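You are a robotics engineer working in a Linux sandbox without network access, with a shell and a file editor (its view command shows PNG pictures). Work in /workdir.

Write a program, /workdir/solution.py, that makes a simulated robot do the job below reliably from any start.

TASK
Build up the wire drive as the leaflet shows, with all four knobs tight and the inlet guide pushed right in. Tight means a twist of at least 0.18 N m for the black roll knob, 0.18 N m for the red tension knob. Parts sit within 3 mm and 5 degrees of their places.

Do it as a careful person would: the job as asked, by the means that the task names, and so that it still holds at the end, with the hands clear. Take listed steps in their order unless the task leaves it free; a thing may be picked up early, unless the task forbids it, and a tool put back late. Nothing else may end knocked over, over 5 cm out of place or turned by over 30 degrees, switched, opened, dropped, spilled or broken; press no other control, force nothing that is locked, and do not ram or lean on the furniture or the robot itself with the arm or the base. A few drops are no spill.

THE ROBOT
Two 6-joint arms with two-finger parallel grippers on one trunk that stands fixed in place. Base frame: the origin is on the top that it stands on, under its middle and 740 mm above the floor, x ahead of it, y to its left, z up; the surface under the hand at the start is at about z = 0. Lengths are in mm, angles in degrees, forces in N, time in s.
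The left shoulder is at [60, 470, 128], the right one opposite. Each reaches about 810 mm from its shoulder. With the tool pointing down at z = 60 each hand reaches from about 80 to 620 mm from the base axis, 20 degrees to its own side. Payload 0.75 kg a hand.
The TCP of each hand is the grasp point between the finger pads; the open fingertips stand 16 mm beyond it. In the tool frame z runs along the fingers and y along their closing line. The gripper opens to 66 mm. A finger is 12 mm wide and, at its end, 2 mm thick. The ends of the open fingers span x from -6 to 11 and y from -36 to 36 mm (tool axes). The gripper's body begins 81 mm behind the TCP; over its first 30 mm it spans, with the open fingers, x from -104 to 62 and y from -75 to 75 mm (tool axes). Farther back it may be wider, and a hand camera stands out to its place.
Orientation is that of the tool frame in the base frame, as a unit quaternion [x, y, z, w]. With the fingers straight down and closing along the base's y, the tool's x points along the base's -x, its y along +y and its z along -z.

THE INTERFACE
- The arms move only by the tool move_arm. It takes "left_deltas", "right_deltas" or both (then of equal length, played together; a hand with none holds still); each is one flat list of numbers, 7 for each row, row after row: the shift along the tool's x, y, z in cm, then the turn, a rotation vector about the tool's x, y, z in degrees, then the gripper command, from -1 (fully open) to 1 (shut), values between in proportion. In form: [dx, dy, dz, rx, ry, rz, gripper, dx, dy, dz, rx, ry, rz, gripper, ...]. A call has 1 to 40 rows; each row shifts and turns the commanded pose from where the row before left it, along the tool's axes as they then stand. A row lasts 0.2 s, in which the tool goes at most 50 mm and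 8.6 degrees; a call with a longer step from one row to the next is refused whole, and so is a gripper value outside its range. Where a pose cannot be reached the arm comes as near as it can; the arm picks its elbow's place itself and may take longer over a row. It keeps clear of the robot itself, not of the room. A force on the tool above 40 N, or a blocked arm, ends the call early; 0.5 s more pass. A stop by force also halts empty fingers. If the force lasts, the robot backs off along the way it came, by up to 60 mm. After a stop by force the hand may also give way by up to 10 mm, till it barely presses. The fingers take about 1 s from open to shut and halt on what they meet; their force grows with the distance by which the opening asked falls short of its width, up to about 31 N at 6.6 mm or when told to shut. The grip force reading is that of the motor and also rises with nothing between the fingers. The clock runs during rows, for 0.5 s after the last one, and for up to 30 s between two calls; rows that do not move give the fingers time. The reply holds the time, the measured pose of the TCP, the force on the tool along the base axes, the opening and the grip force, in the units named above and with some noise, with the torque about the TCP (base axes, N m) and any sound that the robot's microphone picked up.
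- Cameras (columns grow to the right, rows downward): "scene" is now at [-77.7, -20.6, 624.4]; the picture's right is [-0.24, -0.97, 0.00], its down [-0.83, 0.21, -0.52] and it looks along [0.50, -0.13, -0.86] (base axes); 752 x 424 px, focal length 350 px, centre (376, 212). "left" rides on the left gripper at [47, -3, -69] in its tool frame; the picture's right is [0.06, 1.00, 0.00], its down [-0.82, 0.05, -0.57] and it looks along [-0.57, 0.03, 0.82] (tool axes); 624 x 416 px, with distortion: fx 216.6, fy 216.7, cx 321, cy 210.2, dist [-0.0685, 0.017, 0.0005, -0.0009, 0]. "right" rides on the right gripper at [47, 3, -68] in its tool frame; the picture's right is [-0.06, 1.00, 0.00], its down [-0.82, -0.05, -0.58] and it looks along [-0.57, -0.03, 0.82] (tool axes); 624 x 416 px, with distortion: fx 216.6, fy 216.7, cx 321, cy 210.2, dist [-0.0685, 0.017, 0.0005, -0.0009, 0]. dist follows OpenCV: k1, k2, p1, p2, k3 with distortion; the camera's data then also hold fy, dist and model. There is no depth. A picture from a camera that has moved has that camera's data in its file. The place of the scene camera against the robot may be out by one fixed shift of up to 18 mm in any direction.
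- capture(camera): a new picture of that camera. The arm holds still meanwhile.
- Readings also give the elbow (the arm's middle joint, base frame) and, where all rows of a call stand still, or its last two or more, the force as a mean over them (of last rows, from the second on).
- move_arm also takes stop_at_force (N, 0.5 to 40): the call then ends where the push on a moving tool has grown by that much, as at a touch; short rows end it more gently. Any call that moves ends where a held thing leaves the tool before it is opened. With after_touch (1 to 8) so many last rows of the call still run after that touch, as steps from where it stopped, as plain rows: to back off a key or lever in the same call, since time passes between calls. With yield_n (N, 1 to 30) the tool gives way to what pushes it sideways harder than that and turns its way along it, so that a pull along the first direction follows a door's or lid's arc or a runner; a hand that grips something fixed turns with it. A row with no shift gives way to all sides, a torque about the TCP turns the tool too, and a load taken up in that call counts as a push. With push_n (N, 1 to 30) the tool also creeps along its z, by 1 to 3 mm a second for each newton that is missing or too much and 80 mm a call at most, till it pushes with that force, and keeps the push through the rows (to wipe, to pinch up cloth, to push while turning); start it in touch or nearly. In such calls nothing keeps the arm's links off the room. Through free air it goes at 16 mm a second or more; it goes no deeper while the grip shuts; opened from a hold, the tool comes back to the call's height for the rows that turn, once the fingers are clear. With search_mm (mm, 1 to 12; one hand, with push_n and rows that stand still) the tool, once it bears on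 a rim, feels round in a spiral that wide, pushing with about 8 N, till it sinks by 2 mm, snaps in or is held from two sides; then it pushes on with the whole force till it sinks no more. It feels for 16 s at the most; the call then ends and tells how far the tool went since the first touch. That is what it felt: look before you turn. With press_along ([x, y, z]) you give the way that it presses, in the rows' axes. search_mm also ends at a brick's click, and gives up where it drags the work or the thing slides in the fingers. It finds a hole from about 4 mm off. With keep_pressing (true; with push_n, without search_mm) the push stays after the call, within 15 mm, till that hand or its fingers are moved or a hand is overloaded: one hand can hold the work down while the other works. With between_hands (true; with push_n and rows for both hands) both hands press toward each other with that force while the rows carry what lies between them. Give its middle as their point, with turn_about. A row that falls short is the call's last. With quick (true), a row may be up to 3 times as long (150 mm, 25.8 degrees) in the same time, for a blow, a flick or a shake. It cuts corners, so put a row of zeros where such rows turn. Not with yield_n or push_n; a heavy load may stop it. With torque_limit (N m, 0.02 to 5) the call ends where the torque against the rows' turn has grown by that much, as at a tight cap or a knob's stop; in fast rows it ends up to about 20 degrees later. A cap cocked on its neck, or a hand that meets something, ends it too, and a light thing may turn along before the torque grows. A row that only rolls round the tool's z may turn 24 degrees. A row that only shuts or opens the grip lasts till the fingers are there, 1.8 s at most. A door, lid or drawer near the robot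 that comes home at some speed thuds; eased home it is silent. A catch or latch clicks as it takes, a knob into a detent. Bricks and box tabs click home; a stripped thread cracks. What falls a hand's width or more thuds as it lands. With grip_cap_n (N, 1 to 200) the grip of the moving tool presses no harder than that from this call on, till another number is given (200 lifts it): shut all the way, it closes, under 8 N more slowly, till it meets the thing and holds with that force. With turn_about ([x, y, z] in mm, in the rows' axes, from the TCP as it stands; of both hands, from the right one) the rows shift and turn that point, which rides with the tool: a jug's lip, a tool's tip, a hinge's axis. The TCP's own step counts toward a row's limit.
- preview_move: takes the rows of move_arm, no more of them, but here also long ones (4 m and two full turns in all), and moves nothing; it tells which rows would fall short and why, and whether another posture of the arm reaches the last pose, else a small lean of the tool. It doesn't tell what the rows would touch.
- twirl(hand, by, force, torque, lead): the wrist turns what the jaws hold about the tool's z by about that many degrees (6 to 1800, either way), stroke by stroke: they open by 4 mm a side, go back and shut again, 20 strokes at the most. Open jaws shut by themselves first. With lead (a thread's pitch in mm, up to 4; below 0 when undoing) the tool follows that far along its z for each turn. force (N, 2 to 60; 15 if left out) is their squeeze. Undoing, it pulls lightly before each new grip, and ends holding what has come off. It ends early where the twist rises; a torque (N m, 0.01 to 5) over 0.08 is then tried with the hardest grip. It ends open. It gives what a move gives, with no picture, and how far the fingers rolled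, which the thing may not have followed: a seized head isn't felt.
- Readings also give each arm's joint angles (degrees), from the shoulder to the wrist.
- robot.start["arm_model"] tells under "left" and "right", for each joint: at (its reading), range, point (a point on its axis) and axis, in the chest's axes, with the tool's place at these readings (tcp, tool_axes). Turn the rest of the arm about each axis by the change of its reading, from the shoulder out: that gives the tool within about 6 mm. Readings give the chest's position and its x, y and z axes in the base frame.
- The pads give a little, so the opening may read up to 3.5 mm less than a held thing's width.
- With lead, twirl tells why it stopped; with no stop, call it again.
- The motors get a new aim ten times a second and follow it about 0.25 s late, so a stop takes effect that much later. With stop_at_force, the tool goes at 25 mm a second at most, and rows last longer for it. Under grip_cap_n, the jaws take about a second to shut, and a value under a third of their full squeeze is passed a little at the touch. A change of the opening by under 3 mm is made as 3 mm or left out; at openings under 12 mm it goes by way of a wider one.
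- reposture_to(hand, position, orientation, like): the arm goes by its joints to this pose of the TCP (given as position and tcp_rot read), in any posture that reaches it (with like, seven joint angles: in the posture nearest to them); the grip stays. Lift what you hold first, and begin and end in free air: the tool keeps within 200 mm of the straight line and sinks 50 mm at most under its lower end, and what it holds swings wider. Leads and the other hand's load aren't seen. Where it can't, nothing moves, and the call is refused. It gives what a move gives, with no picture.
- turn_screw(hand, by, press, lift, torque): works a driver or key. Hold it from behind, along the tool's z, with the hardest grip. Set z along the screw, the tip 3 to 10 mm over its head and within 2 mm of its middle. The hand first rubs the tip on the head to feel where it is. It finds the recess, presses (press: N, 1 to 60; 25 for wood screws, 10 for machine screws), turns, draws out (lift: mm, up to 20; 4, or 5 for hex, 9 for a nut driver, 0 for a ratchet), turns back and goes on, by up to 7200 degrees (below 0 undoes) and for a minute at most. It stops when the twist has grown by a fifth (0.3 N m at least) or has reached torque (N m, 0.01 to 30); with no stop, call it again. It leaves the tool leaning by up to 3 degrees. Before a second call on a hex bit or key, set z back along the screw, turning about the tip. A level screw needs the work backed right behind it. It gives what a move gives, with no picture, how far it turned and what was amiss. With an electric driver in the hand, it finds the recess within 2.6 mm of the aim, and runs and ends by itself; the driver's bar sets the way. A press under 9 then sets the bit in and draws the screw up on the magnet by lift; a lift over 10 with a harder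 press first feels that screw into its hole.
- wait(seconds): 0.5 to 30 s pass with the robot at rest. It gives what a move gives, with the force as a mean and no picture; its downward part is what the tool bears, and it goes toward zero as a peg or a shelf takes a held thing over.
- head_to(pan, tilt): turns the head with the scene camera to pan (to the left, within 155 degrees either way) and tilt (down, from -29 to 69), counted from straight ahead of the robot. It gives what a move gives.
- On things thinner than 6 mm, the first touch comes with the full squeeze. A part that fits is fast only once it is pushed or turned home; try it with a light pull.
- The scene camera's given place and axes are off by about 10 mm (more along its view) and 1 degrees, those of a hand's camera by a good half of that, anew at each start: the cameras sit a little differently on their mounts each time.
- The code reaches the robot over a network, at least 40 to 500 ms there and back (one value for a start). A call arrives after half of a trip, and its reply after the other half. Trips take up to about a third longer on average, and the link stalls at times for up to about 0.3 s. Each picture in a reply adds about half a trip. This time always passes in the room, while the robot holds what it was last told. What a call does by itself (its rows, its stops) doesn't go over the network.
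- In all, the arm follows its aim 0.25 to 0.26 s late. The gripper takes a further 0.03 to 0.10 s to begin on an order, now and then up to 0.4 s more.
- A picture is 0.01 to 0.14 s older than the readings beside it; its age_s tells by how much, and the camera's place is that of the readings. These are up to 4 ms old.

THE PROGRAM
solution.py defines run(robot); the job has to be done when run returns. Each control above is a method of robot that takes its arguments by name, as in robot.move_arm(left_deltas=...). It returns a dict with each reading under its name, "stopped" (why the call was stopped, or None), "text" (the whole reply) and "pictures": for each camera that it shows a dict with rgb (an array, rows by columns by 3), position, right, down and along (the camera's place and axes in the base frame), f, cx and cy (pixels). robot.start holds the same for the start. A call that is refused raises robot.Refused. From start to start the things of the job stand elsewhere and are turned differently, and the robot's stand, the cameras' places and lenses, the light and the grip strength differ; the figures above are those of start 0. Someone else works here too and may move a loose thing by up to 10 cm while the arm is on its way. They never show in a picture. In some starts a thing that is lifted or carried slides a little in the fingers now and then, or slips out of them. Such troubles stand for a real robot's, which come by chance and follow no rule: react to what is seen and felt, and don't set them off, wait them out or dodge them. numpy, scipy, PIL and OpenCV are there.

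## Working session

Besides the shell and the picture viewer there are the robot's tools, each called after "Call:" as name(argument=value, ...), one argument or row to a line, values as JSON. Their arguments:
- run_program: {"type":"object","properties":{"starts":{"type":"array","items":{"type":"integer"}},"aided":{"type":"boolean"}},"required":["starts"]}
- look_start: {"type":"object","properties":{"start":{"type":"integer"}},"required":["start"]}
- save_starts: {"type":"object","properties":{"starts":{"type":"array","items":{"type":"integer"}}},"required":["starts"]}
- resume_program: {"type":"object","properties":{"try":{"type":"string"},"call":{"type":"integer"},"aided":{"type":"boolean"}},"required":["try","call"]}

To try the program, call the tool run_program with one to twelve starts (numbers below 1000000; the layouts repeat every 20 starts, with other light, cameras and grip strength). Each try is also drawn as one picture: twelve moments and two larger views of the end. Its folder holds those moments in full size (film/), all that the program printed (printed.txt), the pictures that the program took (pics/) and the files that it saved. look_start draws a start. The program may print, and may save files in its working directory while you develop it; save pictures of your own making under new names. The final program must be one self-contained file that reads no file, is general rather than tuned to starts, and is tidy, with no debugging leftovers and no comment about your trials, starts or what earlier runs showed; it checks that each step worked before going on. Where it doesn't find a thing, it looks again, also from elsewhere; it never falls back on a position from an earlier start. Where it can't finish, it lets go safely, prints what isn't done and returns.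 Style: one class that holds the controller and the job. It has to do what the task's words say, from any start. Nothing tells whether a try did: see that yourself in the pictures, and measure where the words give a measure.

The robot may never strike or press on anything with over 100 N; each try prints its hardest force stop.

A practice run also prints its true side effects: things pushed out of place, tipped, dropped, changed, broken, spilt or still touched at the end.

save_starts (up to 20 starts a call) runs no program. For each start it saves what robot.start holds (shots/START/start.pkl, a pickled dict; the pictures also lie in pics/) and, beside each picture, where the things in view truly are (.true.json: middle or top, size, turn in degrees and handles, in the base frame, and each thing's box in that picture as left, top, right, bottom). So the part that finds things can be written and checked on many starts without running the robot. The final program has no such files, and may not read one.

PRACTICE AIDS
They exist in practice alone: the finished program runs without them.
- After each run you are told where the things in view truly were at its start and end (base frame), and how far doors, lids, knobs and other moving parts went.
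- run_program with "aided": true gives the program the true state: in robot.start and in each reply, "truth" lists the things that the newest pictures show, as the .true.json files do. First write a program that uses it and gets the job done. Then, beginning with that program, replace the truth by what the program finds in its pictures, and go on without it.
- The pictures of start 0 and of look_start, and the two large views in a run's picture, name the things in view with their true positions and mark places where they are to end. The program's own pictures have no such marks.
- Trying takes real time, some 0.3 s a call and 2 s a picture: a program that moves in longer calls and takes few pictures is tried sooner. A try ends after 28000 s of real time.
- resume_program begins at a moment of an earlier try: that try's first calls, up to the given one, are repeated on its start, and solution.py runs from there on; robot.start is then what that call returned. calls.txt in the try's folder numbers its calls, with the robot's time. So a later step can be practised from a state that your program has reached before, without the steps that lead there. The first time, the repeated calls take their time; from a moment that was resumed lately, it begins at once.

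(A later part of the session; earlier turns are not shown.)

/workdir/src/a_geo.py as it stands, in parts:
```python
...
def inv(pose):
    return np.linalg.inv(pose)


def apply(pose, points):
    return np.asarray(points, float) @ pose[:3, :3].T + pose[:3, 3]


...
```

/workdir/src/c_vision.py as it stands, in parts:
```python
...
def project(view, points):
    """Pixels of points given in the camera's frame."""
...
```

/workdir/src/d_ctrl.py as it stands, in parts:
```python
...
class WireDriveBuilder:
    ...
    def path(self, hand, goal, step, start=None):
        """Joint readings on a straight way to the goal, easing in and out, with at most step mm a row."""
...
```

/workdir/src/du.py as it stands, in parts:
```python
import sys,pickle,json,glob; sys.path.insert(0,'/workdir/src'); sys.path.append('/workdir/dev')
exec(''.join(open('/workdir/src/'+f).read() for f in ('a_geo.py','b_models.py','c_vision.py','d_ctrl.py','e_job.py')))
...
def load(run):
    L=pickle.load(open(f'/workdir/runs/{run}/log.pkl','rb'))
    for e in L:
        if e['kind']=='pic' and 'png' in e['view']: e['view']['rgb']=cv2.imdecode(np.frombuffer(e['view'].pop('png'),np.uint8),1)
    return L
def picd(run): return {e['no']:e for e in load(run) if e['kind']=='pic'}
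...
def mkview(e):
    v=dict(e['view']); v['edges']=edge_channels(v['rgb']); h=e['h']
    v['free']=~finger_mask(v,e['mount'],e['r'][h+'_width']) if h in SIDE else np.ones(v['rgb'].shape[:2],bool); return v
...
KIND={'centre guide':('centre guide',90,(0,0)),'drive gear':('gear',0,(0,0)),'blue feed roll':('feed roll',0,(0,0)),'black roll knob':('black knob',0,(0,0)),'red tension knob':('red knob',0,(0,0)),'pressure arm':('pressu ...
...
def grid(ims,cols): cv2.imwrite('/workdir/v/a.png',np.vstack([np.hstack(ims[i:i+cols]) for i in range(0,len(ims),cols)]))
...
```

Call:
run_program(
  starts=[140,141,142,143,144,145,146,147,148,149,150,151],
  aided=true,
)

```text
start 140: the program ran to its end; ended at 2791 s after 1284 calls; force stops 0; side effects: none; picture: runs/036_start140/film.png
truly, at the start (base frame, mm): centre guide middle [194.0, 51.0, 17.0], turned -174.0 degrees; inlet guide middle [227.0, 163.0, 8.0], turned 127.0 degrees; drive gear middle [297.0, 121.0, 12.0], turned 83.0 degrees; blue feed roll middle [435.0, -188.0, 7.0], turned 120.0 degrees; pressure arm middle [340.0, -267.0, 14.0], turned 73.0 degrees; drive gear middle [402.0, 235.0, 12.0], turned -21.0 degrees; blue feed roll middle [448.0, -11.0, 7.0], turned 177.0 degrees; pressure arm middle [431.0, -351.0, 14.0], turned -103.0 degrees; black roll knob middle [175.0, -125.0, 10.0], turned -13.0 degrees; red tension knob middle [257.0, -285.0, 14.0], turned -173.0 degrees; black roll knob middle [331.0, -354.0, 10.0], turned -91.0 degrees; red tension knob middle [136.0, -279.0, 14.0], turned -172.0 degrees; wire drive leaflet middle [603.0, -126.0, 133.0], turned -89.0 degrees
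truly, at the end (base frame, mm): centre guide middle [290.0, -100.0, 67.0], turned 88.0 degrees; inlet guide middle [291.0, -33.0, 74.0], turned 33.0 degrees; drive gear middle [269.0, -60.0, 64.0], turned 170.0 degrees; blue feed roll middle [269.0, -60.0, 69.0], turned -136.0 degrees; pressure arm middle [319.0, -140.0, 64.0], turned -90.0 degrees; drive gear middle [269.0, -140.0, 64.0], turned -75.0 degrees; blue feed roll middle [269.0, -140.0, 69.0], turned -108.0 degrees; pressure arm middle [319.0, -60.0, 64.0], turned -91.0 degrees; black roll knob middle [270.0, -60.0, 91.0], turned -117.0 degrees; red tension knob middle [334.0, -163.0, 92.0], turned -132.0 degrees; black roll knob middle [269.0, -140.0, 91.0], turned 161.0 degrees; red tension knob middle [334.0, -37.0, 92.0], turned 29.0 degrees; wire drive leaflet middle [603.0, -126.0, 133.0], turned -89.0 degrees

start 141: the program ran to its end; ended at 2837 s after 1295 calls; force stops 0; side effects: none; picture: runs/036_start141/film.png
truly, at the start (base frame, mm): centre guide middle [122.0, 147.0, 17.0], turned 84.0 degrees; inlet guide middle [271.0, 155.0, 8.0], turned 75.0 degrees; drive gear middle [430.0, 232.0, 12.0], turned 82.0 degrees; blue feed roll middle [438.0, -135.0, 7.0], turned 7.0 degrees; pressure arm middle [573.0, -322.0, 14.0], turned -5.0 degrees; drive gear middle [442.0, 347.0, 12.0], turned 94.0 degrees; blue feed roll middle [357.0, 276.0, 7.0], turned 7.0 degrees; pressure arm middle [145.0, -169.0, 14.0], turned -109.0 degrees; black roll knob middle [241.0, -92.0, 10.0], turned -90.0 degrees; red tension knob middle [284.0, -243.0, 14.0], turned -93.0 degrees; black roll knob middle [356.0, -183.0, 10.0], turned -116.0 degrees; red tension knob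 middle [382.0, -237.0, 14.0], turned -147.0 degrees; wire drive leaflet middle [604.0, 3.0, 133.0], turned -88.0 degrees
truly, at the end (base frame, mm): centre guide middle [340.0, 0.0, 67.0], turned -87.0 degrees; inlet guide middle [271.0, 155.0, 8.0], turned 75.0 degrees; drive gear middle [320.0, 40.0, 64.0], turned -20.0 degrees; blue feed roll middle [320.0, 41.0, 69.0], turned 12.0 degrees; pressure arm middle [573.0, -322.0, 14.0], turned -5.0 degrees; drive gear middle [320.0, -40.0, 64.0], turned 14.0 degrees; blue feed roll middle [320.0, -40.0, 69.0], turned -85.0 degrees; pressure arm middle [145.0, -169.0, 14.0], turned -109.0 degrees; black roll knob middle [316.0, -6.0, 78.0], turned 32.0 degrees; red tension knob middle [284.0, -243.0, 14.0], turned -93.0 degrees; black roll knob middle [319.0, 40.0, 91.0], turned 29.0 degrees; red tension knob middle [382.0, -237.0, 14.0], turned -147.0 degrees

start 142: the program ran to its end; ended at 4056 s after 1841 calls; force stops 0; side effects: none; picture: runs/036_start142/film.png
truly, at the start (base frame, mm): centre guide middle [213.0, -22.0, 17.0], turned 108.0 degrees; inlet guide middle [214.0, 82.0, 8.0], turned 124.0 degrees; drive gear middle [330.0, 205.0, 12.0], turned -8.0 degrees; blue feed roll middle [431.0, 134.0, 7.0], turned 83.0 degrees; pressure arm middle [223.0, -149.0, 14.0], turned -85.0 degrees; drive gear middle [446.0, 24.0, 12.0], turned -158.0 degrees; blue feed roll middle [155.0, -30.0, 7.0], turned -169.0 degrees; pressure arm middle [431.0, -336.0, 14.0], turned -4.0 degrees; black roll knob middle [341.0, -294.0, 10.0], turned -112.0 degrees; red tension knob middle [336.0, -229.0, 14.0], turned -55.0 degrees; black roll knob middle [295.0, -360.0, 10.0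], turned -68.0 degrees; red tension knob middle [171.0, -287.0, 14.0], turned -62.0 degrees; wire drive leaflet middle [625.0, -95.0, 133.0], turned -96.0 degrees
truly, at the end (base frame, mm): centre guide middle [205.0, -97.0, 17.0], turned -1.0 degrees; inlet guide middle [214.0, 82.0, 8.0], turned 124.0 degrees; drive gear middle [319.0, -60.0, 64.0], turned -104.0 degrees; blue feed roll middle [319.0, -140.0, 69.0], turned 125.0 degrees; pressure arm middle [369.0, -59.0, 64.0], turned -91.0 degrees; drive gear middle [320.0, -140.0, 64.0], turned 177.0 degrees; blue feed roll middle [320.0, -61.0, 69.0], turned 72.0 degrees; pressure arm middle [294.0, 71.0, 24.0], turned -130.0 degrees; black roll knob middle [319.0, -60.0, 91.0], turned 97.0 degrees; red tension knob middle [336.0, -229.0, 14.0], turned -55.0 degrees; black roll knob middle [320.0, -140.0, 91.0], turned 171.0 degrees; red tension knob middle [171.0, -287.0, 14.0], turned -62.0 degrees

start 143: the program ran to its end; ended at 3608 s after 1308 calls; force stops 0; side effects: none; picture: runs/036_start143/film.png
truly, at the start (base frame, mm): centre guide middle [183.0, 113.0, 17.0], turned -159.0 degrees; inlet guide middle [103.0, 204.0, 8.0], turned 72.0 degrees; drive gear middle [402.0, 74.0, 12.0], turned -111.0 degrees; blue feed roll middle [146.0, -31.0, 7.0], turned 65.0 degrees; pressure arm middle [407.0, -269.0, 14.0], turned -45.0 degrees; drive gear middle [319.0, 311.0, 12.0], turned 41.0 degrees; blue feed roll middle [261.0, 194.0, 7.0], turned 164.0 degrees; pressure arm middle [429.0, -145.0, 14.0], turned 147.0 degrees; black roll knob middle [318.0, -194.0, 10.0], turned 70.0 degrees; red tension knob middle [199.0, -236.0, 14.0], turned 60.0 degrees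; black roll knob middle [279.0, -261.0, 10.0], turned 41.0 degrees; red tension knob middle [182.0, -297.0, 14.0], turned -66.0 degrees; wire drive leaflet middle [602.0, 2.0, 133.0], turned -88.0 degrees
truly, at the end (base frame, mm): centre guide middle [290.0, -50.0, 67.0], turned 90.0 degrees; inlet guide middle [103.0, 204.0, 8.0], turned 72.0 degrees; drive gear middle [297.0, -98.0, 65.0], turned 114.0 degrees; blue feed roll middle [146.0, -31.0, 7.0], turned 65.0 degrees; pressure arm middle [407.0, -269.0, 14.0], turned -45.0 degrees; drive gear middle [269.0, -10.0, 64.0], turned -44.0 degrees; blue feed roll middle [261.0, 194.0, 7.0], turned 164.0 degrees; pressure arm middle [429.0, -145.0, 14.0], turned 147.0 degrees; black roll knob middle [318.0, -194.0, 10.0], turned 70.0 degrees; red tension knob middle [199.0, -236.0, 14.0], turned 60.0 degrees; black roll knob middle [279.0, -261.0, 10.0], turned 41.0 degrees; red tension knob middle [182.0, -297.0, 14.0], turned -66.0 degrees

start 144: the program ran to its end; ended at 754 s after 323 calls; force stops 0; side effects: none; picture: runs/036_start144/film.png
truly, at the start (base frame, mm): centre guide middle [101.0, 48.0, 17.0], turned -3.0 degrees; inlet guide middle [220.0, 134.0, 8.0], turned 86.0 degrees; drive gear middle [219.0, -42.0, 12.0], turned 134.0 degrees; blue feed roll middle [369.0, 114.0, 7.0], turned 60.0 degrees; pressure arm middle [180.0, -260.0, 14.0], turned 48.0 degrees; drive gear middle [446.0, -4.0, 12.0], turned 180.0 degrees; blue feed roll middle [484.0, 213.0, 7.0], turned -111.0 degrees; pressure arm middle [400.0, -428.0, 14.0], turned 66.0 degrees; black roll knob middle [368.0, -275.0, 10.0], turned 72.0 degrees; red tension knob middle [255.0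, -130.0, 14.0], turned 18.0 degrees; black roll knob middle [269.0, -227.0, 10.0], turned 74.0 degrees; red tension knob middle [228.0, -370.0, 14.0], turned -63.0 degrees; wire drive leaflet middle [636.0, -154.0, 133.0], turned -97.0 degrees
truly, at the end (base frame, mm): centre guide middle [340.0, -100.0, 67.0], turned 89.0 degrees; inlet guide middle [220.0, 134.0, 8.0], turned 86.0 degrees; drive gear middle [355.0, -48.0, 65.0], turned 145.0 degrees; blue feed roll middle [369.0, 114.0, 7.0], turned 60.0 degrees; pressure arm middle [180.0, -260.0, 14.0], turned 48.0 degrees; drive gear middle [319.0, -60.0, 64.0], turned 105.0 degrees; blue feed roll middle [484.0, 213.0, 7.0], turned -111.0 degrees; pressure arm middle [400.0, -428.0, 14.0], turned 66.0 degrees; black roll knob middle [368.0, -275.0, 10.0], turned 72.0 degrees; red tension knob middle [255.0, -130.0, 14.0], turned 18.0 degrees; black roll knob middle [269.0, -227.0, 10.0], turned 74.0 degrees; red tension knob middle [228.0, -370.0, 14.0], turned -63.0 degrees

start 145: the program ran to its end; ended at 1853 s after 1023 calls; force stops 0; side effects: none; picture: runs/036_start145/film.png
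truly, at the start (base frame, mm): centre guide middle [167.0, 142.0, 17.0], turned 17.0 degrees; inlet guide middle [333.0, 146.0, 8.0], turned 112.0 degrees; drive gear middle [352.0, 336.0, 12.0], turned -158.0 degrees; blue feed roll middle [484.0, 63.0, 7.0], turned 157.0 degrees; pressure arm middle [200.0, -278.0, 14.0], turned 179.0 degrees; drive gear middle [218.0, -50.0, 12.0], turned 2.0 degrees; blue feed roll middle [152.0, 253.0, 7.0], turned 88.0 degrees; pressure arm middle [497.0, -388.0, 14.0], turned 115.0 degrees; black roll knob middle [380.0, -140.0, 10.0], turned 49.0 degrees; red tension knob middle [255.0, -105.0, 14.0], turned 1.0 degrees; black roll knob middle [350.0, -274.0, 10.0], turned 64.0 degrees; red tension knob middle [282.0, -195.0, 14.0], turned -40.0 degrees; wire drive leaflet middle [644.0, -41.0, 133.0], turned -96.0 degrees
truly, at the end (base frame, mm): centre guide middle [340.0, 0.0, 67.0], turned -89.0 degrees; inlet guide middle [340.0, 93.0, 69.0], turned -62.0 degrees; drive gear middle [319.0, 40.0, 64.0], turned 113.0 degrees; blue feed roll middle [319.0, 41.0, 69.0], turned 158.0 degrees; pressure arm middle [369.0, 40.0, 64.0], turned -90.0 degrees; drive gear middle [320.0, -40.0, 64.0], turned 70.0 degrees; blue feed roll middle [320.0, -40.0, 69.0], turned -107.0 degrees; pressure arm middle [369.0, -40.0, 64.0], turned -90.0 degrees; black roll knob middle [320.0, -40.0, 91.0], turned 28.0 degrees; red tension knob middle [384.0, -63.0, 92.0], turned -131.0 degrees; black roll knob middle [319.0, 40.0, 91.0], turned -158.0 degrees; red tension knob middle [384.0, 63.0, 92.0], turned 8.0 degrees

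start 146: the program ran to its end; ended at 1640 s after 644 calls; force stops 0; side effects: none; picture: runs/036_start146/film.png
truly, at the start (base frame, mm): centre guide middle [85.0, 68.0, 17.0], turned 70.0 degrees; inlet guide middle [98.0, 214.0, 8.0], turned 60.0 degrees; drive gear middle [231.0, 155.0, 12.0], turned -24.0 degrees; blue feed roll middle [364.0, -186.0, 7.0], turned 9.0 degrees; pressure arm middle [212.0, -401.0, 14.0], turned -112.0 degrees; drive gear middle [21.0, 114.0, 12.0], turned -134.0 degrees; blue feed roll middle [334.0, 59.0, 7.0], turned 36.0 degrees; pressure arm middle [438.0, -444.0, 14.0], turned 76.0 degrees; black roll knob middle [245.0, -210.0, 10.0], turned 171.0 degrees; red tension knob middle [75.0, -139.0, 14.0], turned -48.0 degrees; black roll knob middle [276.0, -271.0, 10.0], turned -167.0 degrees; red tension knob middle [151.0, -199.0, 14.0], turned -81.0 degrees; wire drive leaflet middle [536.0, -43.0, 133.0], turned -91.0 degrees
truly, at the end (base frame, mm): centre guide middle [240.0, -50.0, 67.0], turned -90.0 degrees; inlet guide middle [98.0, 214.0, 8.0], turned 60.0 degrees; drive gear middle [220.0, -10.0, 64.0], turned -103.0 degrees; blue feed roll middle [364.0, -186.0, 7.0], turned 9.0 degrees; pressure arm middle [212.0, -401.0, 14.0], turned -112.0 degrees; drive gear middle [260.0, -94.0, 62.0], turned -139.0 degrees; blue feed roll middle [334.0, 59.0, 7.0], turned 36.0 degrees; pressure arm middle [438.0, -444.0, 14.0], turned 76.0 degrees; black roll knob middle [245.0, -210.0, 10.0], turned 171.0 degrees; red tension knob middle [75.0, -139.0, 14.0], turned -48.0 degrees; black roll knob middle [276.0, -271.0, 10.0], turned -167.0 degrees; red tension knob middle [151.0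, -199.0, 14.0], turned -81.0 degrees

start 147: the program ran to its end; ended at 1746 s after 911 calls; force stops 0; side effects: none; picture: runs/036_start147/film.png
truly, at the start (base frame, mm): centre guide middle [313.0, 93.0, 17.0], turned 127.0 degrees; inlet guide middle [318.0, 159.0, 8.0], turned 68.0 degrees; drive gear middle [455.0, 58.0, 12.0], turned -74.0 degrees; blue feed roll middle [180.0, -63.0, 7.0], turned -103.0 degrees; pressure arm middle [512.0, -400.0, 14.0], turned -73.0 degrees; drive gear middle [414.0, 183.0, 12.0], turned 40.0 degrees; blue feed roll middle [149.0, 124.0, 7.0], turned 99.0 degrees; pressure arm middle [494.0, -37.0, 14.0], turned -90.0 degrees; black roll knob middle [466.0, -244.0, 10.0], turned -65.0 degrees; red tension knob middle [185.0, -140.0, 14.0], turned 110.0 degrees; black roll knob middle [342.0, -272.0, 10.0], turned 98.0 degrees; red tension knob middle [166.0, -358.0, 14.0], turned 81.0 degrees; wire drive leaflet middle [659.0, -16.0, 133.0], turned -90.0 degrees
truly, at the end (base frame, mm): centre guide middle [340.0, -100.0, 67.0], turned -89.0 degrees; inlet guide middle [318.0, 159.0, 8.0], turned 68.0 degrees; drive gear middle [319.0, -140.0, 64.0], turned -29.0 degrees; blue feed roll middle [320.0, -60.0, 69.0], turned -145.0 degrees; pressure arm middle [368.0, -60.0, 64.0], turned -90.0 degrees; drive gear middle [320.0, -60.0, 64.0], turned -14.0 degrees; blue feed roll middle [319.0, -140.0, 69.0], turned 26.0 degrees; pressure arm middle [395.0, -139.0, 64.0], turned -75.0 degrees; black roll knob middle [319.0, -60.0, 91.0], turned -174.0 degrees; red tension knob middle [185.0, -140.0, 14.0], turned 110.0 degrees; black roll knob middle [320.0, -140.0, 91.0], turned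 -92.0 degrees; red tension knob middle [166.0, -358.0, 14.0], turned 81.0 degrees

start 148: the program ran to its end; ended at 1023 s after 499 calls; force stops 0; side effects: none; picture: runs/036_start148/film.png
truly, at the start (base frame, mm): centre guide middle [198.0, 32.0, 17.0], turned -58.0 degrees; inlet guide middle [275.0, 179.0, 8.0], turned 54.0 degrees; drive gear middle [174.0, 179.0, 12.0], turned -36.0 degrees; blue feed roll middle [311.0, 270.0, 7.0], turned -111.0 degrees; pressure arm middle [410.0, -293.0, 14.0], turned -24.0 degrees; drive gear middle [258.0, 369.0, 12.0], turned -165.0 degrees; blue feed roll middle [361.0, 355.0, 7.0], turned -144.0 degrees; pressure arm middle [442.0, -104.0, 14.0], turned 109.0 degrees; black roll knob middle [368.0, -166.0, 10.0], turned 165.0 degrees; red tension knob middle [252.0, -93.0, 14.0], turned 24.0 degrees; black roll knob middle [296.0, -231.0, 10.0], turned 178.0 degrees; red tension knob middle [192.0, -243.0, 14.0], turned -90.0 degrees
truly, at the end (base frame, mm): centre guide middle [340.0, 0.0, 67.0], turned 89.0 degrees; inlet guide middle [275.0, 179.0, 8.0], turned 54.0 degrees; drive gear middle [320.0, 40.0, 64.0], turned -129.0 degrees; blue feed roll middle [320.0, -40.0, 69.0], turned 166.0 degrees; pressure arm middle [410.0, -293.0, 14.0], turned -24.0 degrees; drive gear middle [320.0, -40.0, 64.0], turned -107.0 degrees; blue feed roll middle [320.0, 41.0, 69.0], turned 139.0 degrees; pressure arm middle [442.0, -104.0, 14.0], turned 109.0 degrees; black roll knob middle [320.0, 40.0, 91.0], turned -148.0 degrees; red tension knob middle [252.0, -93.0, 14.0], turned 24.0 degrees; black roll knob middle [0.0, -358.0, 15.0], turned 59.0 degrees; red tension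 knob middle [192.0, -243.0, 14.0], turned -90.0 degrees

start 149: the program ran to its end; ended at 3559 s after 1763 calls; force stops 0; side effects: none; picture: runs/036_start149/film.png
truly, at the start (base frame, mm): centre guide middle [219.0, 286.0, 17.0], turned -37.0 degrees; inlet guide middle [288.0, 209.0, 8.0], turned 59.0 degrees; drive gear middle [343.0, 313.0, 12.0], turned -84.0 degrees; blue feed roll middle [177.0, 81.0, 7.0], turned -27.0 degrees; pressure arm middle [191.0, -127.0, 14.0], turned -37.0 degrees; drive gear middle [155.0, 346.0, 12.0], turned 5.0 degrees; blue feed roll middle [463.0, 146.0, 7.0], turned 92.0 degrees; pressure arm middle [566.0, -246.0, 14.0], turned 70.0 degrees; black roll knob middle [362.0, -152.0, 10.0], turned -107.0 degrees; red tension knob middle [303.0, -116.0, 14.0], turned -66.0 degrees; black roll knob middle [253.0, -260.0, 10.0], turned 82.0 degrees; red tension knob middle [162.0, -207.0, 14.0], turned -18.0 degrees; wire drive leaflet middle [656.0, 37.0, 133.0], turned -87.0 degrees
truly, at the end (base frame, mm): centre guide middle [340.0, 50.0, 67.0], turned -88.0 degrees; inlet guide middle [288.0, 209.0, 8.0], turned 59.0 degrees; drive gear middle [319.0, 90.0, 64.0], turned -168.0 degrees; blue feed roll middle [320.0, 10.0, 69.0], turned 54.0 degrees; pressure arm middle [427.0, 201.0, 24.0], turned 0.0 degrees; drive gear middle [320.0, 10.0, 64.0], turned 138.0 degrees; blue feed roll middle [319.0, 89.0, 69.0], turned 136.0 degrees; pressure arm middle [566.0, -246.0, 14.0], turned 70.0 degrees; black roll knob middle [319.0, 10.0, 91.0], turned -43.0 degrees; red tension knob middle [303.0, -116.0, 14.0], turned -66.0 degrees; black roll knob middle [319.0, 90.0, 91.0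], turned 144.0 degrees; red tension knob middle [162.0, -207.0, 14.0], turned -18.0 degrees

start 150: the program ran to its end; ended at 1800 s after 1006 calls; force stops 0; side effects: none; picture: runs/036_start150/film.png
truly, at the start (base frame, mm): centre guide middle [128.0, 231.0, 17.0], turned 179.0 degrees; inlet guide middle [323.0, 297.0, 8.0], turned 126.0 degrees; drive gear middle [148.0, 69.0, 12.0], turned 154.0 degrees; blue feed roll middle [121.0, 339.0, 7.0], turned 32.0 degrees; pressure arm middle [96.0, -291.0, 14.0], turned 87.0 degrees; drive gear middle [391.0, 357.0, 12.0], turned 135.0 degrees; blue feed roll middle [188.0, 198.0, 7.0], turned 120.0 degrees; pressure arm middle [344.0, -352.0, 14.0], turned 8.0 degrees; black roll knob middle [161.0, -24.0, 10.0], turned -86.0 degrees; red tension knob middle [222.0, -154.0, 14.0], turned -124.0 degrees; black roll knob middle [158.0, -159.0, 10.0], turned -39.0 degrees; red tension knob middle [349.0, -146.0, 14.0], turned 28.0 degrees; wire drive leaflet middle [596.0, 155.0, 133.0], turned -85.0 degrees
truly, at the end (base frame, mm): centre guide middle [290.0, 50.0, 67.0], turned 88.0 degrees; inlet guide middle [290.0, 143.0, 69.0], turned 103.0 degrees; drive gear middle [270.0, 10.0, 64.0], turned -164.0 degrees; blue feed roll middle [269.0, 91.0, 69.0], turned 17.0 degrees; pressure arm middle [319.0, 10.0, 64.0], turned -90.0 degrees; drive gear middle [269.0, 90.0, 64.0], turned 43.0 degrees; blue feed roll middle [269.0, 10.0, 69.0], turned -81.0 degrees; pressure arm middle [319.0, 91.0, 64.0], turned -91.0 degrees; black roll knob middle [269.0, 90.0, 91.0], turned -147.0 degrees; red tension knob middle [334.0, 113.0, 92.0], turned 120.0 degrees; black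 roll knob middle [270.0, 10.0, 91.0], turned 95.0 degrees; red tension knob middle [334.0, -13.0, 92.0], turned -78.0 degrees; wire drive leaflet middle [596.0, 155.0, 133.0], turned -85.0 degrees

start 151: the program ran to its end; ended at 2144 s after 1066 calls; force stops 0; side effects: none; picture: runs/036_start151/film.png
truly, at the start (base frame, mm): centre guide middle [361.0, 154.0, 17.0], turned 105.0 degrees; inlet guide middle [250.0, 275.0, 8.0], turned 76.0 degrees; drive gear middle [418.0, 369.0, 12.0], turned -104.0 degrees; blue feed roll middle [218.0, 65.0, 7.0], turned -91.0 degrees; pressure arm middle [471.0, -319.0, 14.0], turned -101.0 degrees; drive gear middle [185.0, -38.0, 12.0], turned -122.0 degrees; blue feed roll middle [283.0, 179.0, 7.0], turned -116.0 degrees; pressure arm middle [102.0, -179.0, 14.0], turned -118.0 degrees; black roll knob middle [456.0, -96.0, 10.0], turned 109.0 degrees; red tension knob middle [254.0, -186.0, 14.0], turned 153.0 degrees; black roll knob middle [402.0, -235.0, 10.0], turned 141.0 degrees; red tension knob middle [260.0, -293.0, 14.0], turned -73.0 degrees; wire drive leaflet middle [626.0, -3.0, 133.0], turned -92.0 degrees
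truly, at the end (base frame, mm): centre guide middle [340.0, 0.0, 67.0], turned 91.0 degrees; inlet guide middle [250.0, 275.0, 8.0], turned 76.0 degrees; drive gear middle [319.0, -40.0, 64.0], turned 163.0 degrees; blue feed roll middle [319.0, -41.0, 69.0], turned 116.0 degrees; pressure arm middle [369.0, 40.0, 64.0], turned -89.0 degrees; drive gear middle [320.0, 40.0, 64.0], turned -31.0 degrees; blue feed roll middle [320.0, 40.0, 69.0], turned 134.0 degrees; pressure arm middle [380.0, -26.0, 89.0], turned -90.0 degrees; black roll knob middle [319.0, -40.0, 91.0], turned -1.0 degrees; red tension knob middle [254.0, -186.0, 14.0], turned 153.0 degrees; black roll knob middle [319.0, 40.0, 91.0], turned -86.0 degrees; red tension knob middle [260.0, -293.0, 14.0], turned -73.0 degrees
```

```bash
cd /workdir/runs; for r in 036_*; do echo "== $r"; grep -E "^INJECTED|lump|^[a-z ]+: |no plan|^Stopped|^The drive|Error|plan .*leaning" $r/printed.txt | grep -v "dropped" | grep -v "held lump" | cut -c1-130 | uniq | head -50; done
```

```text
== 036_start140
INJECTED feed roll [-41. -62. 125.] c253
  #85 lump 834 [-38.08 -67.06  67.65] [42 39 33]
  #85 lump plan right cost 9.4 w 42 [-46.54 -72.62  75.73   3.14 -11.72  29.89]
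  #86 lump held 35.9
INJECTED red knob [ 25.  55. 125.] c578
  #131 plan left red knob leaning by 180 about 0 cost 0.7 STAGE tilt 33 [383.5  159.55  21.34] [282.89  85.    25.19]
  #134 plan left red knob leaning by 90 about 0 cost 6.1 STAGE tilt 6 [278.28  82.28  25.04] [262.24  80.    24.86]
  #137 plan left red knob leaning by 90 about 0 cost 0.0 STAGE tilt 35 [270.22  76.46  18.7 ] [283.36  85.    26.68]
INJECTED red knob [ 34. -77. 126.] c771
  #146 plan right red knob leaning by 90 about 0 cost 4.6 STAGE tilt 35 [ 485.57 -438.51   20.66] [280.47 134.23  26.68]
  #148 plan right red knob leaning by 90 about 0 cost 3.3 STAGE tilt 47 [ 488.02 -435.77   23.42] [425.01  -7.87  24.  ]
  #149 plan right red knob leaning by 90 about 0 cost 5.3 STAGE tilt 34 [ 467.68 -409.5    19.89] [280.47 134.23  26.68]
INJECTED inlet guide [ 16.  67. 136.] c901
  #194 lump 7 [ 6. 68. 61.] [6 6 6]
  #194 no plan
  #221 lump 12 [ 1.5 65.  59.5] [9 6 9]
  #221 no plan
  #248 lump 17 [ 6.   66.94 61.  ] [ 6  9 12]
  #248 no plan
  #275 lump 14 [ 6.  66.5 61. ] [ 6  9 12]
  #275 no plan
Stopped: the inlet guide could not be fitted.
== 036_start141
INJECTED black knob [-20.  34. 129.] c292
  #93 lump 110 [17.43  0.04 60.7 ] [12 27 15]
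  #93 lump plan right cost 7.1 w 23 [ 24.03   0.5   72.     0.    -0.   180.  ]
black knob: the fingers did not get hold of the part
  #95 plan right black knob leaning by 90 about 0 cost 0.3 STAGE tilt 37 [ 338.39 -187.68   21.49] [ 202.02 -104.29   23.89]
  #97 plan right black knob leaning by 90 about 0 cost 0.3 STAGE tilt 36 [ 343.86 -185.98   25.71] [ 260.87 -169.97   19.41]
  #106 plan left black knob leaning by 90 about 0 cost 0.8 STAGE tilt 39 [449.74 564.73  20.4 ] [402.36 145.57  23.26]
  #108 plan right black knob leaning by 90 about 0 cost 1.0 STAGE tilt 40 [ 434.19 -562.14   20.62] [ 295.1  -180.     23.26]
  #127 lump 142 [17.58  0.5  60.73] [12 27 18]
  #127 lump plan right cost 7.9 w 26 [ 27.47   2.    73.39   0.   -12.     0.  ]
black knob: the fingers did not get hold of the part
  #146 lump 111 [17.59  1.08 60.35] [12 27 15]
  #146 lump plan left cost 7.9 w 22 [27.98  9.9  72.    0.   -0.   30.  ]
black knob: the fingers did not get hold of the part
  #165 lump 128 [17.25  0.9  60.6 ] [12 27 15]
  #165 lump plan left cost 7.6 w 21 [  24.41    8.7    73.39  -15.69   -4.2  -149.29]
black knob: the fingers did not get hold of the part
  #184 lump 124 [16.91  0.23 60.27] [12 27 15]
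  #184 lump plan right cost 8.2 w 26 [ 23.51   2.    72.     0.    -0.   180.  ]
black knob: the fingers did not get hold of the part
  #203 lump 119 [17.65  0.59 61.25] [12 24 15]
  #203 lump plan right cost 8.0 w 23 [ 24.25   0.5   72.     0.    -0.   180.  ]
black knob: the fingers did not get hold of the part
  #222 lump 110 [17.21  0.09 60.4 ] [12 24 15]
  #222 lump plan right cost 8.3 w 23 [ 27.1    0.5   73.39  -0.   -12.    -0.  ]
black knob: the fingers did not get hold of the part
  #241 lump 112 [17.3   1.81 60.25] [12 27 15]
  #241 lump plan left cost 9.1 w 25 [  24.57    9.43   73.39  -15.69   -4.2  -149.29]
black knob: the fingers did not get hold of the part
  #260 lump 129 [17.42  0.09 61.09] [12 27 18]
  #260 lump plan right cost 9.8 w 21 [ 26.03 -10.53  76.94  28.18 -11.67 132.57]
black knob: the fingers did not get hold of the part
  #279 lump 142 [17.09 -0.01 60.98] [12 27 18]
  #279 lump plan right cost 10.8 w 21 [ 25.92 -10.42  76.99  28.18 -11.67 132.57]
black knob: the fingers did not get hold of the part
  #298 lump 120 [17.1   0.78 60.9 ] [12 24 18]
  #298 lump plan left cost 10.4 w 22 [27.48  9.6  73.43  0.   -0.   30.  ]
black knob: the fingers did not get hold of the part
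Stopped: the black knob could not be fitted.
== 036_start142
INJECTED feed roll [-24.  45. 120.] c189
  #74 lump 604 [-20.17  38.99  81.48] [42 45 30]
  #74 lump plan right cost 7.4 w 42 [-21.23  42.73  91.33   0.    -0.   135.  ]
  #75 lump held 38.7
INJECTED pressure arm [ 42.  27. 123.] c502
  #136 lump 3517 [19.61 32.54 83.32] [ 63 114  66]
  #136 lump plan right cost 12.5 w 45 [ 25.99  47.65 101.23  12.56  -7.25 119.49]
  #137 lump held 22.5
  #157 lump 202 [-2.72 -6.24 93.41] [21 30 15]
  #157 lump plan right cost 2.7 w 23 [ -4.5   -2.84 105.     0.    -0.    90.  ]
pressure arm: the fingers did not get hold of the part
  #176 lump 215 [-2.85 -5.24 93.71] [21 30 18]
  #176 lump plan right cost 3.3 w 23 [ -4.5   -8.64 105.    -0.    -0.   -90.  ]
pressure arm: the fingers did not get hold of the part
  #188 plan left pressure arm leaning by 90 about 0 cost 6.8 STAGE tilt 17 [301.12  63.91  51.09] [309.31  80.    51.06]
  #207 lump 432 [15.17 -3.83 66.13] [27 54 36]
  #207 plan left pressure arm leaning by 90 about 0 cost 1.8 STAGE tilt 35 [280.36  85.12  46.47] [208.7  -15.71  36.9 ]
  #226 lump 491 [15.37 -2.76 67.04] [27 51 33]
  #226 plan left pressure arm leaning by 90 about 0 cost 1.8 STAGE tilt 34 [285.35  81.55  50.32] [210.13 -10.37  32.42]
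  #245 lump 806 [ 9.17 -2.73 77.75] [42 54 54]
  #245 lump plan right cost 6.5 w 38 [ 5.26  1.84 90.56  0.   -0.   75.  ]
  #246 lump held 16.8
  #266 lump 232 [ 3.3  66.28 76.32] [33 24 45]
  #266 lump plan right cost 7.5 w 25 [-3.7  62.7  95.88  0.   -0.   60.  ]
pressure arm: the fingers did not get hold of the part
  #285 lump 273 [ 2.03 65.9  77.68] [36 24 45]
  #285 lump plan right cost 7.2 w 21 [-3.95 62.55 94.55  0.   -0.   45.  ]
pressure arm: the fingers did not get hold of the part
  #304 lump 256 [ 2.06 65.26 78.31] [33 21 45]
  #304 lump plan left cost 7.3 w 22 [  -4.17   61.47  101.49  -25.07  -14.47 -117.94]
pressure arm: the fingers did not get hold of the part
  #323 lump 302 [ 1.13 64.97 79.68] [33 24 48]
  #323 lump plan left cost 9.0 w 35 [  1.5   65.08  88.97  -9.42  -9.42 -89.64]
pressure arm: the fingers did not get hold of the part
  #342 lump 295 [ 0.76 64.72 79.64] [33 21 42]
  #342 lump plan left cost 8.0 w 23 [  -5.21   60.78   97.94  -25.07  -14.47 -117.94]
pressure arm: the fingers did not get hold of the part
  #361 lump 240 [ 2.19 65.56 78.79] [27 21 42]
  #361 lump plan right cost 7.6 w 21 [  -7.35   56.15   94.65   -0.     -0.   -135.  ]
pressure arm: the fingers did not get hold of the part
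  #380 lump 214 [ 2.26 65.67 77.71] [27 21 45]
  #380 lump plan right cost 8.4 w 29 [ 1.5  69.07 91.03  0.   -0.   90.  ]
pressure arm: the fingers did not get hold of the part
  #399 lump 259 [ 2.5  65.54 77.33] [27 21 45]
  #399 lump plan right cost 9.4 w 29 [ 1.5  68.94 90.66  0.   -0.   90.  ]
pressure arm: the fingers did not get hold of the part
  #418 lump 285 [ 2.93 66.57 77.44] [36 27 45]
  #418 lump plan right cost 9.3 w 29 [ -7.64  56.96  99.11  12.56 -21.75  59.09]
pressure arm: the fingers did not get hold of the part
  #437 lump 270 [ 3.61 66.21 76.96] [33 27 45]
== 036_start143
INJECTED centre guide [ 10.   4. 120.] c90
  #57 lump 514 [11.23  4.46 77.18] [18 33 36]
  #57 lump plan right cost 1.8 w 20 [12.    7.86 84.9   0.   -0.   90.  ]
  #58 lump held 14.8
INJECTED gear [-10. -50. 138.] c305
  #106 lump 5807 [ -1.14 -34.6   78.8 ] [ 90 114  60]
  #106 plan left gear leaning by 133 about 0 cost 1.0 STAGE tilt 45 [680.93 580.16  28.33] [223.68 104.54  28.27]
  #125 lump 5778 [ -2.48 -34.21  79.24] [ 90 114  60]
  #125 plan left gear leaning by 90 about 0 cost 7.2 STAGE tilt 45 [674.5  564.11  31.93] [222.14 104.54  17.6 ]
  #144 lump 6143 [ -0.59 -34.42  79.25] [ 90 117  60]
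  #144 plan right gear leaning by 90 about 0 cost 10.2 STAGE tilt 29 [ 474.19 -585.26   31.22] [142.18  58.21  32.76]
  #163 lump 5877 [ -0.86 -34.55  78.84] [ 90 114  57]
  #163 plan right gear leaning by 90 about 0 cost 5.4 STAGE tilt 40 [ 445.76 -569.21   28.03] [454.27  55.56  20.91]
  #182 lump 6027 [ -1.35 -34.25  79.06] [ 90 114  60]
  #182 no plan
  #192 plan right gear leaning by 90 about 0 cost 1.3 STAGE tilt 34 [ 470.09 -581.56   27.96] [352.78 174.43  20.28]
  #211 lump 5787 [ -0.88 -34.68  78.65] [ 87 114  57]
  #211 plan left gear leaning by 25 about 0 cost 9.3 STAGE tilt 33 [669.82 571.27  23.6 ] [333.57 140.    25.2 ]
  #230 lump 5988 [ -1.58 -34.18  79.47] [ 90 114  63]
  #230 no plan
  #257 lump 6058 [ -0.7  -34.11  79.21] [ 90 114  57]
  #257 no plan
  #258 plan right gear leaning by 90 about 0 cost 2.2 STAGE tilt 41 [ 476.25 -586.22   25.09] [352.78 174.43  20.28]
  #277 lump 5857 [ -0.29 -34.72  78.65] [ 87 114  57]
  #277 plan left gear leaning by 133 about 0 cost 4.8 STAGE tilt 37 [675.2  578.7   25.93] [218.96 103.14  31.58]
  #296 lump 5869 [ -1.44 -33.97  78.99] [ 84 114  63]
  #296 plan left gear leaning by 133 about 0 cost 2.1 STAGE tilt 41 [677.86 582.84  24.53] [218.96 103.14  31.58]
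  #298 plan right gear leaning by 90 about 0 cost 4.9 STAGE tilt 36 [ 474.05 -583.6    27.42] [352.78 174.43  20.28]
  #301 plan left gear leaning by 133 about 0 cost 2.0 STAGE tilt 49 [680.99 579.73  28.07] [223.68 104.54  28.27]
  #320 lump 5917 [ -0.49 -34.69  78.36] [ 90 114  63]
  #320 plan left gear leaning by 133 about 0 cost 6.5 STAGE tilt 39 [675.98 580.81  25.74] [218.96 103.14  31.58]
  #339 lump 5965 [  0.16 -34.7   78.58] [ 90 114  57]
  #339 plan right gear leaning by 90 about 0 cost 6.3 STAGE tilt 44 [ 469.83 -585.02   30.96] [456.86  50.37  16.43]
  #358 lump 5734 [ -0.69 -33.81  79.05] [ 87 114  60]
  #358 no plan
Stopped: the gear could not be fitted.
== 036_start144
INJECTED gear [-11.  65. 133.] c121
  #31 plan left gear leaning by 90 about 0 cost 9.8 STAGE tilt 30 [441.87   3.98  32.13] [238.21  62.18  32.76]
gear: the part sits badly in the fingers
  #58 no plan
  #59 no plan
  #68 plan left gear leaning by 90 about 0 cost 7.6 STAGE tilt 41 [585.92  83.05  31.75] [290.27  80.    32.4 ]
  #70 no plan
  #71 no plan
Stopped: the gear could not be fitted.
== 036_start145
INJECTED feed roll [-38.  53. 120.] c198
  #75 lump 689 [-39.11  57.28  71.29] [39 42 39]
  #75 lump plan left cost 8.2 w 22 [-55.31  45.14  77.73   3.14 -11.72  29.89]
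feed roll: the fingers did not get hold of the part
  #94 lump 823 [-30.57  64.21  71.93] [42 39 42]
  #94 lump plan left cost 9.4 w 43 [ -31.88   64.67   82.61  -10.99   -8.43 -104.57]
  #95 lump held 12.8
  #103 plan left feed roll leaning by 90 about 0 cost 0.4 STAGE tilt 32 [198.57  79.42  27.74] [464.72  65.57  21.4 ]
INJECTED feed roll [-40. -40. 124.] c477
INJECTED pressure arm [ 45.  -1. 121.] c643
  #149 plan left pressure arm leaning by 171 about 0 cost 5.0 STAGE tilt 7 [478.17 122.4   21.9 ] [169.47 109.47  22.03]
  #152 plan left pressure arm leaning by 171 about 0 cost 0.0 STAGE tilt 33 [176.15 116.97  17.53] [198.05 105.    49.87]
  #155 plan left pressure arm leaning by 90 about 0 cost 5.1 STAGE tilt 7 [193.35  99.91  51.1 ] [206.58  86.58  51.06]
  #158 plan left pressure arm leaning by 90 about 0 cost 0.0 STAGE tilt 32 [210.53  90.49  46.48] [430.43 185.    36.27]
INJECTED inlet guide [-12.  97. 137.] c977
The drive is built.
== 036_start146
INJECTED gear [ -9. -42. 133.] c200
  #73 lump 3416 [  7.8  -35.41  75.14] [ 96 108  51]
  #73 plan right gear leaning by 90 about 0 cost 1.5 STAGE tilt 37 [ 459.84 -568.76   29.16] [294.27 174.23  20.28]
  #92 lump 3896 [  5.63 -34.63  76.28] [ 96 111  54]
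  #92 no plan
  #119 lump 3714 [  6.3  -35.45  75.79] [ 93 108  51]
  #119 no plan
  #146 lump 3687 [  6.79 -34.16  76.14] [ 99 111  51]
  #146 no plan
  #173 lump 3727 [  6.35 -34.43  75.84] [ 93 111  54]
  #173 no plan
Stopped: the gear could not be fitted.
== 036_start147
INJECTED feed roll [-28.  28. 121.] c200
INJECTED feed roll [-34. -61. 120.] c255
INJECTED pressure arm [ 55.   2. 123.] c462
  #122 lump 5409 [ 37.06 -28.4   79.26] [99 90 66]
  #122 plan right pressure arm leaning by 90 about 0 cost 14.1 STAGE tilt 30 [ 441.46 -162.82   49.81] [183.3   37.19  50.86]
  #141 lump 5341 [ 37.03 -27.75  78.49] [99 93 66]
  #141 no plan
  #168 lump 5447 [ 37.34 -28.26  78.99] [99 90 66]
  #168 no plan
  #195 lump 5402 [ 37.14 -27.85  78.91] [99 93 66]
  #195 no plan
  #222 lump 5118 [ 37.52 -28.1   77.51] [99 93 66]
  #222 no plan
Stopped: the pressure arm could not be fitted.
== 036_start148
INJECTED feed roll [-16. -20. 123.] c241
  #52 plan left feed roll leaning by 25 about 0 cost 5.5 STAGE tilt 42 [ 70.71 -33.67  24.98] [357.35 180.    25.97]
INJECTED black knob [-38.  23. 128.] c360
  #68 plan right black knob leaning by 90 about 0 cost 2.2 STAGE tilt 37 [ 356.03 -162.11   21.69] [ 280.87 -144.44   23.89]
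  #77 plan right black knob leaning by 90 about 0 cost 1.2 STAGE tilt 43 [ 442.56 -569.85   25.03] [ 280.87 -149.97   19.41]
  #78 no plan
  #79 plan right black knob leaning by 90 about 0 cost 0.5 STAGE tilt 37 [ 442.07 -555.81   21.3 ] [ 315.1  -160.     23.26]
  #80 no plan
  #89 plan right black knob leaning by 90 about 0 cost 2.5 STAGE tilt 41 [ 447.05 -553.44   24.99] [ 280.87 -169.97   19.41]
  #90 no plan
  #91 plan left black knob leaning by 90 about 0 cost 1.5 STAGE tilt 36 [457.97 567.14  21.97] [360.87 185.77  23.26]
  #92 no plan
Stopped: the black knob could not be fitted.
== 036_start149
INJECTED centre guide [ 20.   3. 123.] c90
  #57 lump 861 [24.36 -5.64 66.59] [39 39 36]
  #57 lump plan left cost 7.3 w 41 [ 20.96  -5.5   75.59   0.    -0.   180.  ]
  #58 lump held 33.2
  #60 plan left centre guide leaning by 90 about 0 cost 5.0 STAGE tilt 8 [199.38 -20.01  20.6 ] [221.28 201.28  21.36]
  #63 plan left centre guide leaning by 90 about 0 cost 0.0 STAGE tilt 33 [226.73 205.37  17.24] [420.05 207.34  29.12]
INJECTED feed roll [ -4. -51. 120.] c428
  #127 lump 720 [ 31.18 -38.74  65.18] [45 45 30]
  #127 lump plan right cost 11.5 w 45 [ 32.05 -38.36  78.85  12.56  -7.25 119.49]
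  #128 lump held 38.6
feed roll: stopped in row 16 (right hand): the held thing left the tool; the commanded pose is now the measured one
  #146 lump 338 [ 56.85 -90.67  61.71] [42 42 24]
  #146 lump plan right cost 7.8 w 40 [ 55.33 -92.33  71.11  14.13  -5.85 134.39]
  #147 lump held 38.9
INJECTED black knob [-34.  41. 131.] c723
  #164 plan left black knob leaning by 180 about 0 cost 0.1 STAGE tilt 38 [221.53 144.13  20.68] [202.71 110.1   22.08]
  #167 plan right black knob leaning by 90 about 0 cost 0.6 STAGE tilt 30 [ 250.93 -255.31   22.75] [ 379.38 -125.57   23.26]
  #169 plan right black knob leaning by 90 about 0 cost 0.7 STAGE tilt 36 [ 252.16 -259.8    25.83] [ 380.87 -129.97   19.41]
  #183 plan left black knob leaning by 90 about 0 cost 0.1 STAGE tilt 31 [428.44 536.61  23.36] [462.36 105.57  23.26]
  #184 plan left black knob leaning by 90 about 0 cost 1.3 STAGE tilt 32 [203.96  92.67  22.22] [462.36 105.57  23.26]
INJECTED pressure arm [ 41.  24. 123.] c953
  #223 lump 1701 [34.37 70.44 87.26] [48 69 63]
  #223 lump plan left cost 6.3 w 38 [ 38.62  69.88  96.64  -0.    -0.   -45.  ]
pressure arm: the fingers met something on their way down
  #242 lump 1243 [35.65 53.08 93.37] [48 69 63]
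  #242 lump plan left cost 4.1 w 25 [ 35.63  49.14 108.19  -0.    -0.   -60.  ]
  #243 lump held 21.6
  #263 lump 146 [-3.16  4.51 93.12] [21 30 15]
  #263 lump plan left cost 2.5 w 20 [ -6.     1.11 105.    -0.    -0.   -90.  ]
pressure arm: the fingers did not get hold of the part
  #282 lump 150 [-4.06  5.72 93.38] [18 27 15]
  #282 lump plan left cost 3.2 w 23 [ -3.96   5.96 106.39  -4.71 -11.38 -44.83]
pressure arm: the fingers did not get hold of the part
  #301 lump 155 [-3.7   4.48 93.26] [21 30 15]
  #301 lump plan left cost 3.4 w 25 [ -2.57   7.7  105.     0.    -0.    75.  ]
pressure arm: the fingers did not get hold of the part
  #320 lump 148 [-3.65  5.26 93.33] [18 27 15]
  #320 lump plan left cost 3.4 w 24 [  -4.4     1.77  105.     -0.     -0.   -120.  ]
pressure arm: the fingers did not get hold of the part
  #339 lump 151 [-4.07  5.75 93.21] [18 27 15]
  #339 lump plan left cost 3.5 w 20 [ -6.     2.35 105.    -0.    -0.   -90.  ]
pressure arm: the fingers did not get hold of the part
  #358 lump 134 [-3.25  5.34 93.22] [18 27 15]
  #358 lump plan left cost 3.8 w 21 [  -3.3     9.08  106.99  -21.95  -16.84 -103.27]
pressure arm: the fingers did not get hold of the part
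  #377 lump 143 [-3.25  4.37 93.2 ] [18 30 15]
  #377 lump plan left cost 3.8 w 21 [  0.34   3.16 105.    -0.    -0.   -45.  ]
pressure arm: the fingers did not get hold of the part
  #396 lump 150 [-3.84  5.14 93.48] [18 30 15]
  #396 lump plan right cost 3.9 w 21 [ -4.21   1.31 106.99  21.95 -16.84 103.27]
== 036_start150
INJECTED centre guide [ 25.  18. 123.] c89
  #57 lump 567 [20.37 17.92 76.24] [18 33 39]
  #57 lump plan left cost 3.1 w 17 [ 19.5   28.02  88.25  -9.42  -9.42 -89.64]
  #58 lump held 14.8
INJECTED feed roll [-22.  27. 123.] c373
INJECTED red knob [ 26.  63. 127.] c734
  #166 lump 597 [21.68 67.93 85.87] [27 30 45]
  #166 lump plan left cost 4.6 w 25 [ 22.05  68.45  95.85  -4.71 -11.38 -44.83]
  #167 lump held 25.3
INJECTED inlet guide [-14. 102. 135.] c959
The drive is built.
== 036_start151
INJECTED centre guide [-14.  18. 124.] c89
  #57 lump 810 [18.31  6.27 68.3 ] [39 39 36]
  #57 lump plan left cost 6.9 w 39 [ 18.14   6.06  78.92  -1.57 -11.93 -14.95]
  #58 lump held 33.3
  #60 plan left centre guide leaning by 90 about 0 cost 2.4 STAGE tilt 38 [426.78 159.71  20.12] [200.05 128.46  25.27]
INJECTED feed roll [-39. -37. 123.] c422
INJECTED pressure arm [ 54.   4. 122.] c623
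  #157 lump 7072 [ 38.76 -23.47  82.93] [108  84  66]
  #157 no plan
  #184 lump 7136 [ 38.32 -22.8   83.49] [108  84  66]
  #184 no plan
  #211 lump 6972 [ 38.73 -22.99  82.96] [108  84  66]
  #211 plan right pressure arm leaning by 90 about 0 cost 16.8 STAGE tilt 32 [452.26 -49.25  50.61] [ 343.54 -200.     50.5 ]
  #230 lump 6933 [ 39.08 -23.06  83.13] [111  84  66]
  #230 no plan
  #257 lump 6941 [ 38.57 -23.36  83.13] [105  84  66]
  #257 no plan
Stopped: the pressure arm could not be fitted.
```

```bash
cd /workdir/src; cat > /tmp/cases.py <<'E'
import sys,time; sys.path.insert(0,'/workdir/src')
from du import *
CASES=[('036_start143',106,'gear',2),('036_start146',73,'gear',2),('036_start142',136,'pressure arm',8),('036_start147',122,'pressure arm',8),('036_start149',223,'pressure arm',7),('036_start151',157,'pressure arm',8),
 ('036_start141',93,'black knob',6),('036_start140',194,'inlet guide',11),('036_start142',157,'pressure arm',8),('036_start149',263,'pressure arm',7),('036_start140',85,'feed roll',4),('036_start145',75,'feed roll',3),('036_start145',94,'feed roll',3),('036_start149',146,'feed roll',4),
 ('036_start150',166,'red knob',9),('036_start149',57,'centre guide',0),('036_start150',57,'centre guide',0)]
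out=[]
for r,n,kind,nf in CASES:
    P=picd(r); V=[]
    for k in range(n-8,n+1):
        e=P[k]
        if 'drive' in e: v=dict(e['view']); v['free']=mkview(e)['free']; v['wood']=e['wood']; v['pose']=inv(e['drive'])@e['cam']; V.append(v)
    t=P[n]['truth']; t=t['things'] if isinstance(t,dict) else t
    st=P[n]['state']; T=[(np.array(x['centre'])-st[:3]).round() for x in t if x['name'] in KIND and KIND[x['name']][0]==kind]
    print(r,n,kind,len(V),T); out.append((r,n,kind,nf,V))
pickle.dump(out,open('/tmp/cases.pkl','wb'))
E
python /tmp/cases.py; cat > /tmp/h.py <<'E'
import sys,time; sys.path.insert(0,'/workdir/src')
from du import *
C=pickle.load(open('/tmp/cases.pkl','rb')); ims=[]
for r,n,kind,nf,V in C[:8]:
    for i in (0,1,3,4,6,8):
        v=V[min(i,len(V)-1)]; u=project(v,apply(inv(v['pose']),[0,0,60])); im=cv2.getRectSubPix(v['rgb'][...,::-1].copy(),(220,160),tuple(map(float,u)))[::-1,::-1]
        im=cv2.resize((255*(im/255.)**.75).astype(np.uint8),(330,240),interpolation=cv2.INTER_CUBIC); cv2.putText(im,r[-3:]+' '+kind,(4,20),0,.5,(0,255,255),1); ims.append(im)
grid(ims,6)
E
python /tmp/h.py
```

```text
036_start143 106 gear 9 [array([ -2., -45.,  66.]), array([-30.,  43.,  65.])]
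036_start146 73 gear 9 [array([-17.,  40.,  64.]), array([ 23., -44.,  62.])]
036_start142 136 pressure arm 9 [array([-115.,  -48.,   15.]), array([20., 44., 75.])]
036_start147 122 pressure arm 9 [array([33., 43., 64.]), array([ 61., -36.,  64.])]
036_start149 223 pressure arm 9 [array([19., 67., 77.]), array([ 225., -292.,   14.])]
036_start151 157 pressure arm 9 [array([32., 41., 65.]), array([ 43., -25.,  90.])]
036_start141 93 black knob 9 [array([-22.,  -3.,  79.]), array([  18., -180.,   11.])]
036_start140 194 inlet guide 9 [array([ 4., 67., 75.])]
036_start142 157 pressure arm 9 [array([-115.,  -48.,   15.]), array([-44., 172.,  25.])]
036_start149 263 pressure arm 9 [array([ 86., 155.,  24.]), array([ 225., -292.,   14.])]
036_start140 85 feed roll 9 [array([-18.,  40.,  70.]), array([-37., -67.,  65.])]
036_start145 75 feed roll 9 [array([149.,  62.,   7.]), array([-37.,  58.,  68.])]
036_start145 94 feed roll 9 [array([149.,  62.,   7.]), array([-29.,  64.,  69.])]
036_start149 146 feed roll 9 [array([ 55., -89.,  58.]), array([-21.,  43.,  70.])]
036_start150 166 red knob 9 [array([27., 68., 86.]), array([  64., -195.,   15.])]
036_start149 57 centre guide 9 [array([25., -2., 59.])]
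036_start150 57 centre guide 9 [array([26., 20., 69.])]
```

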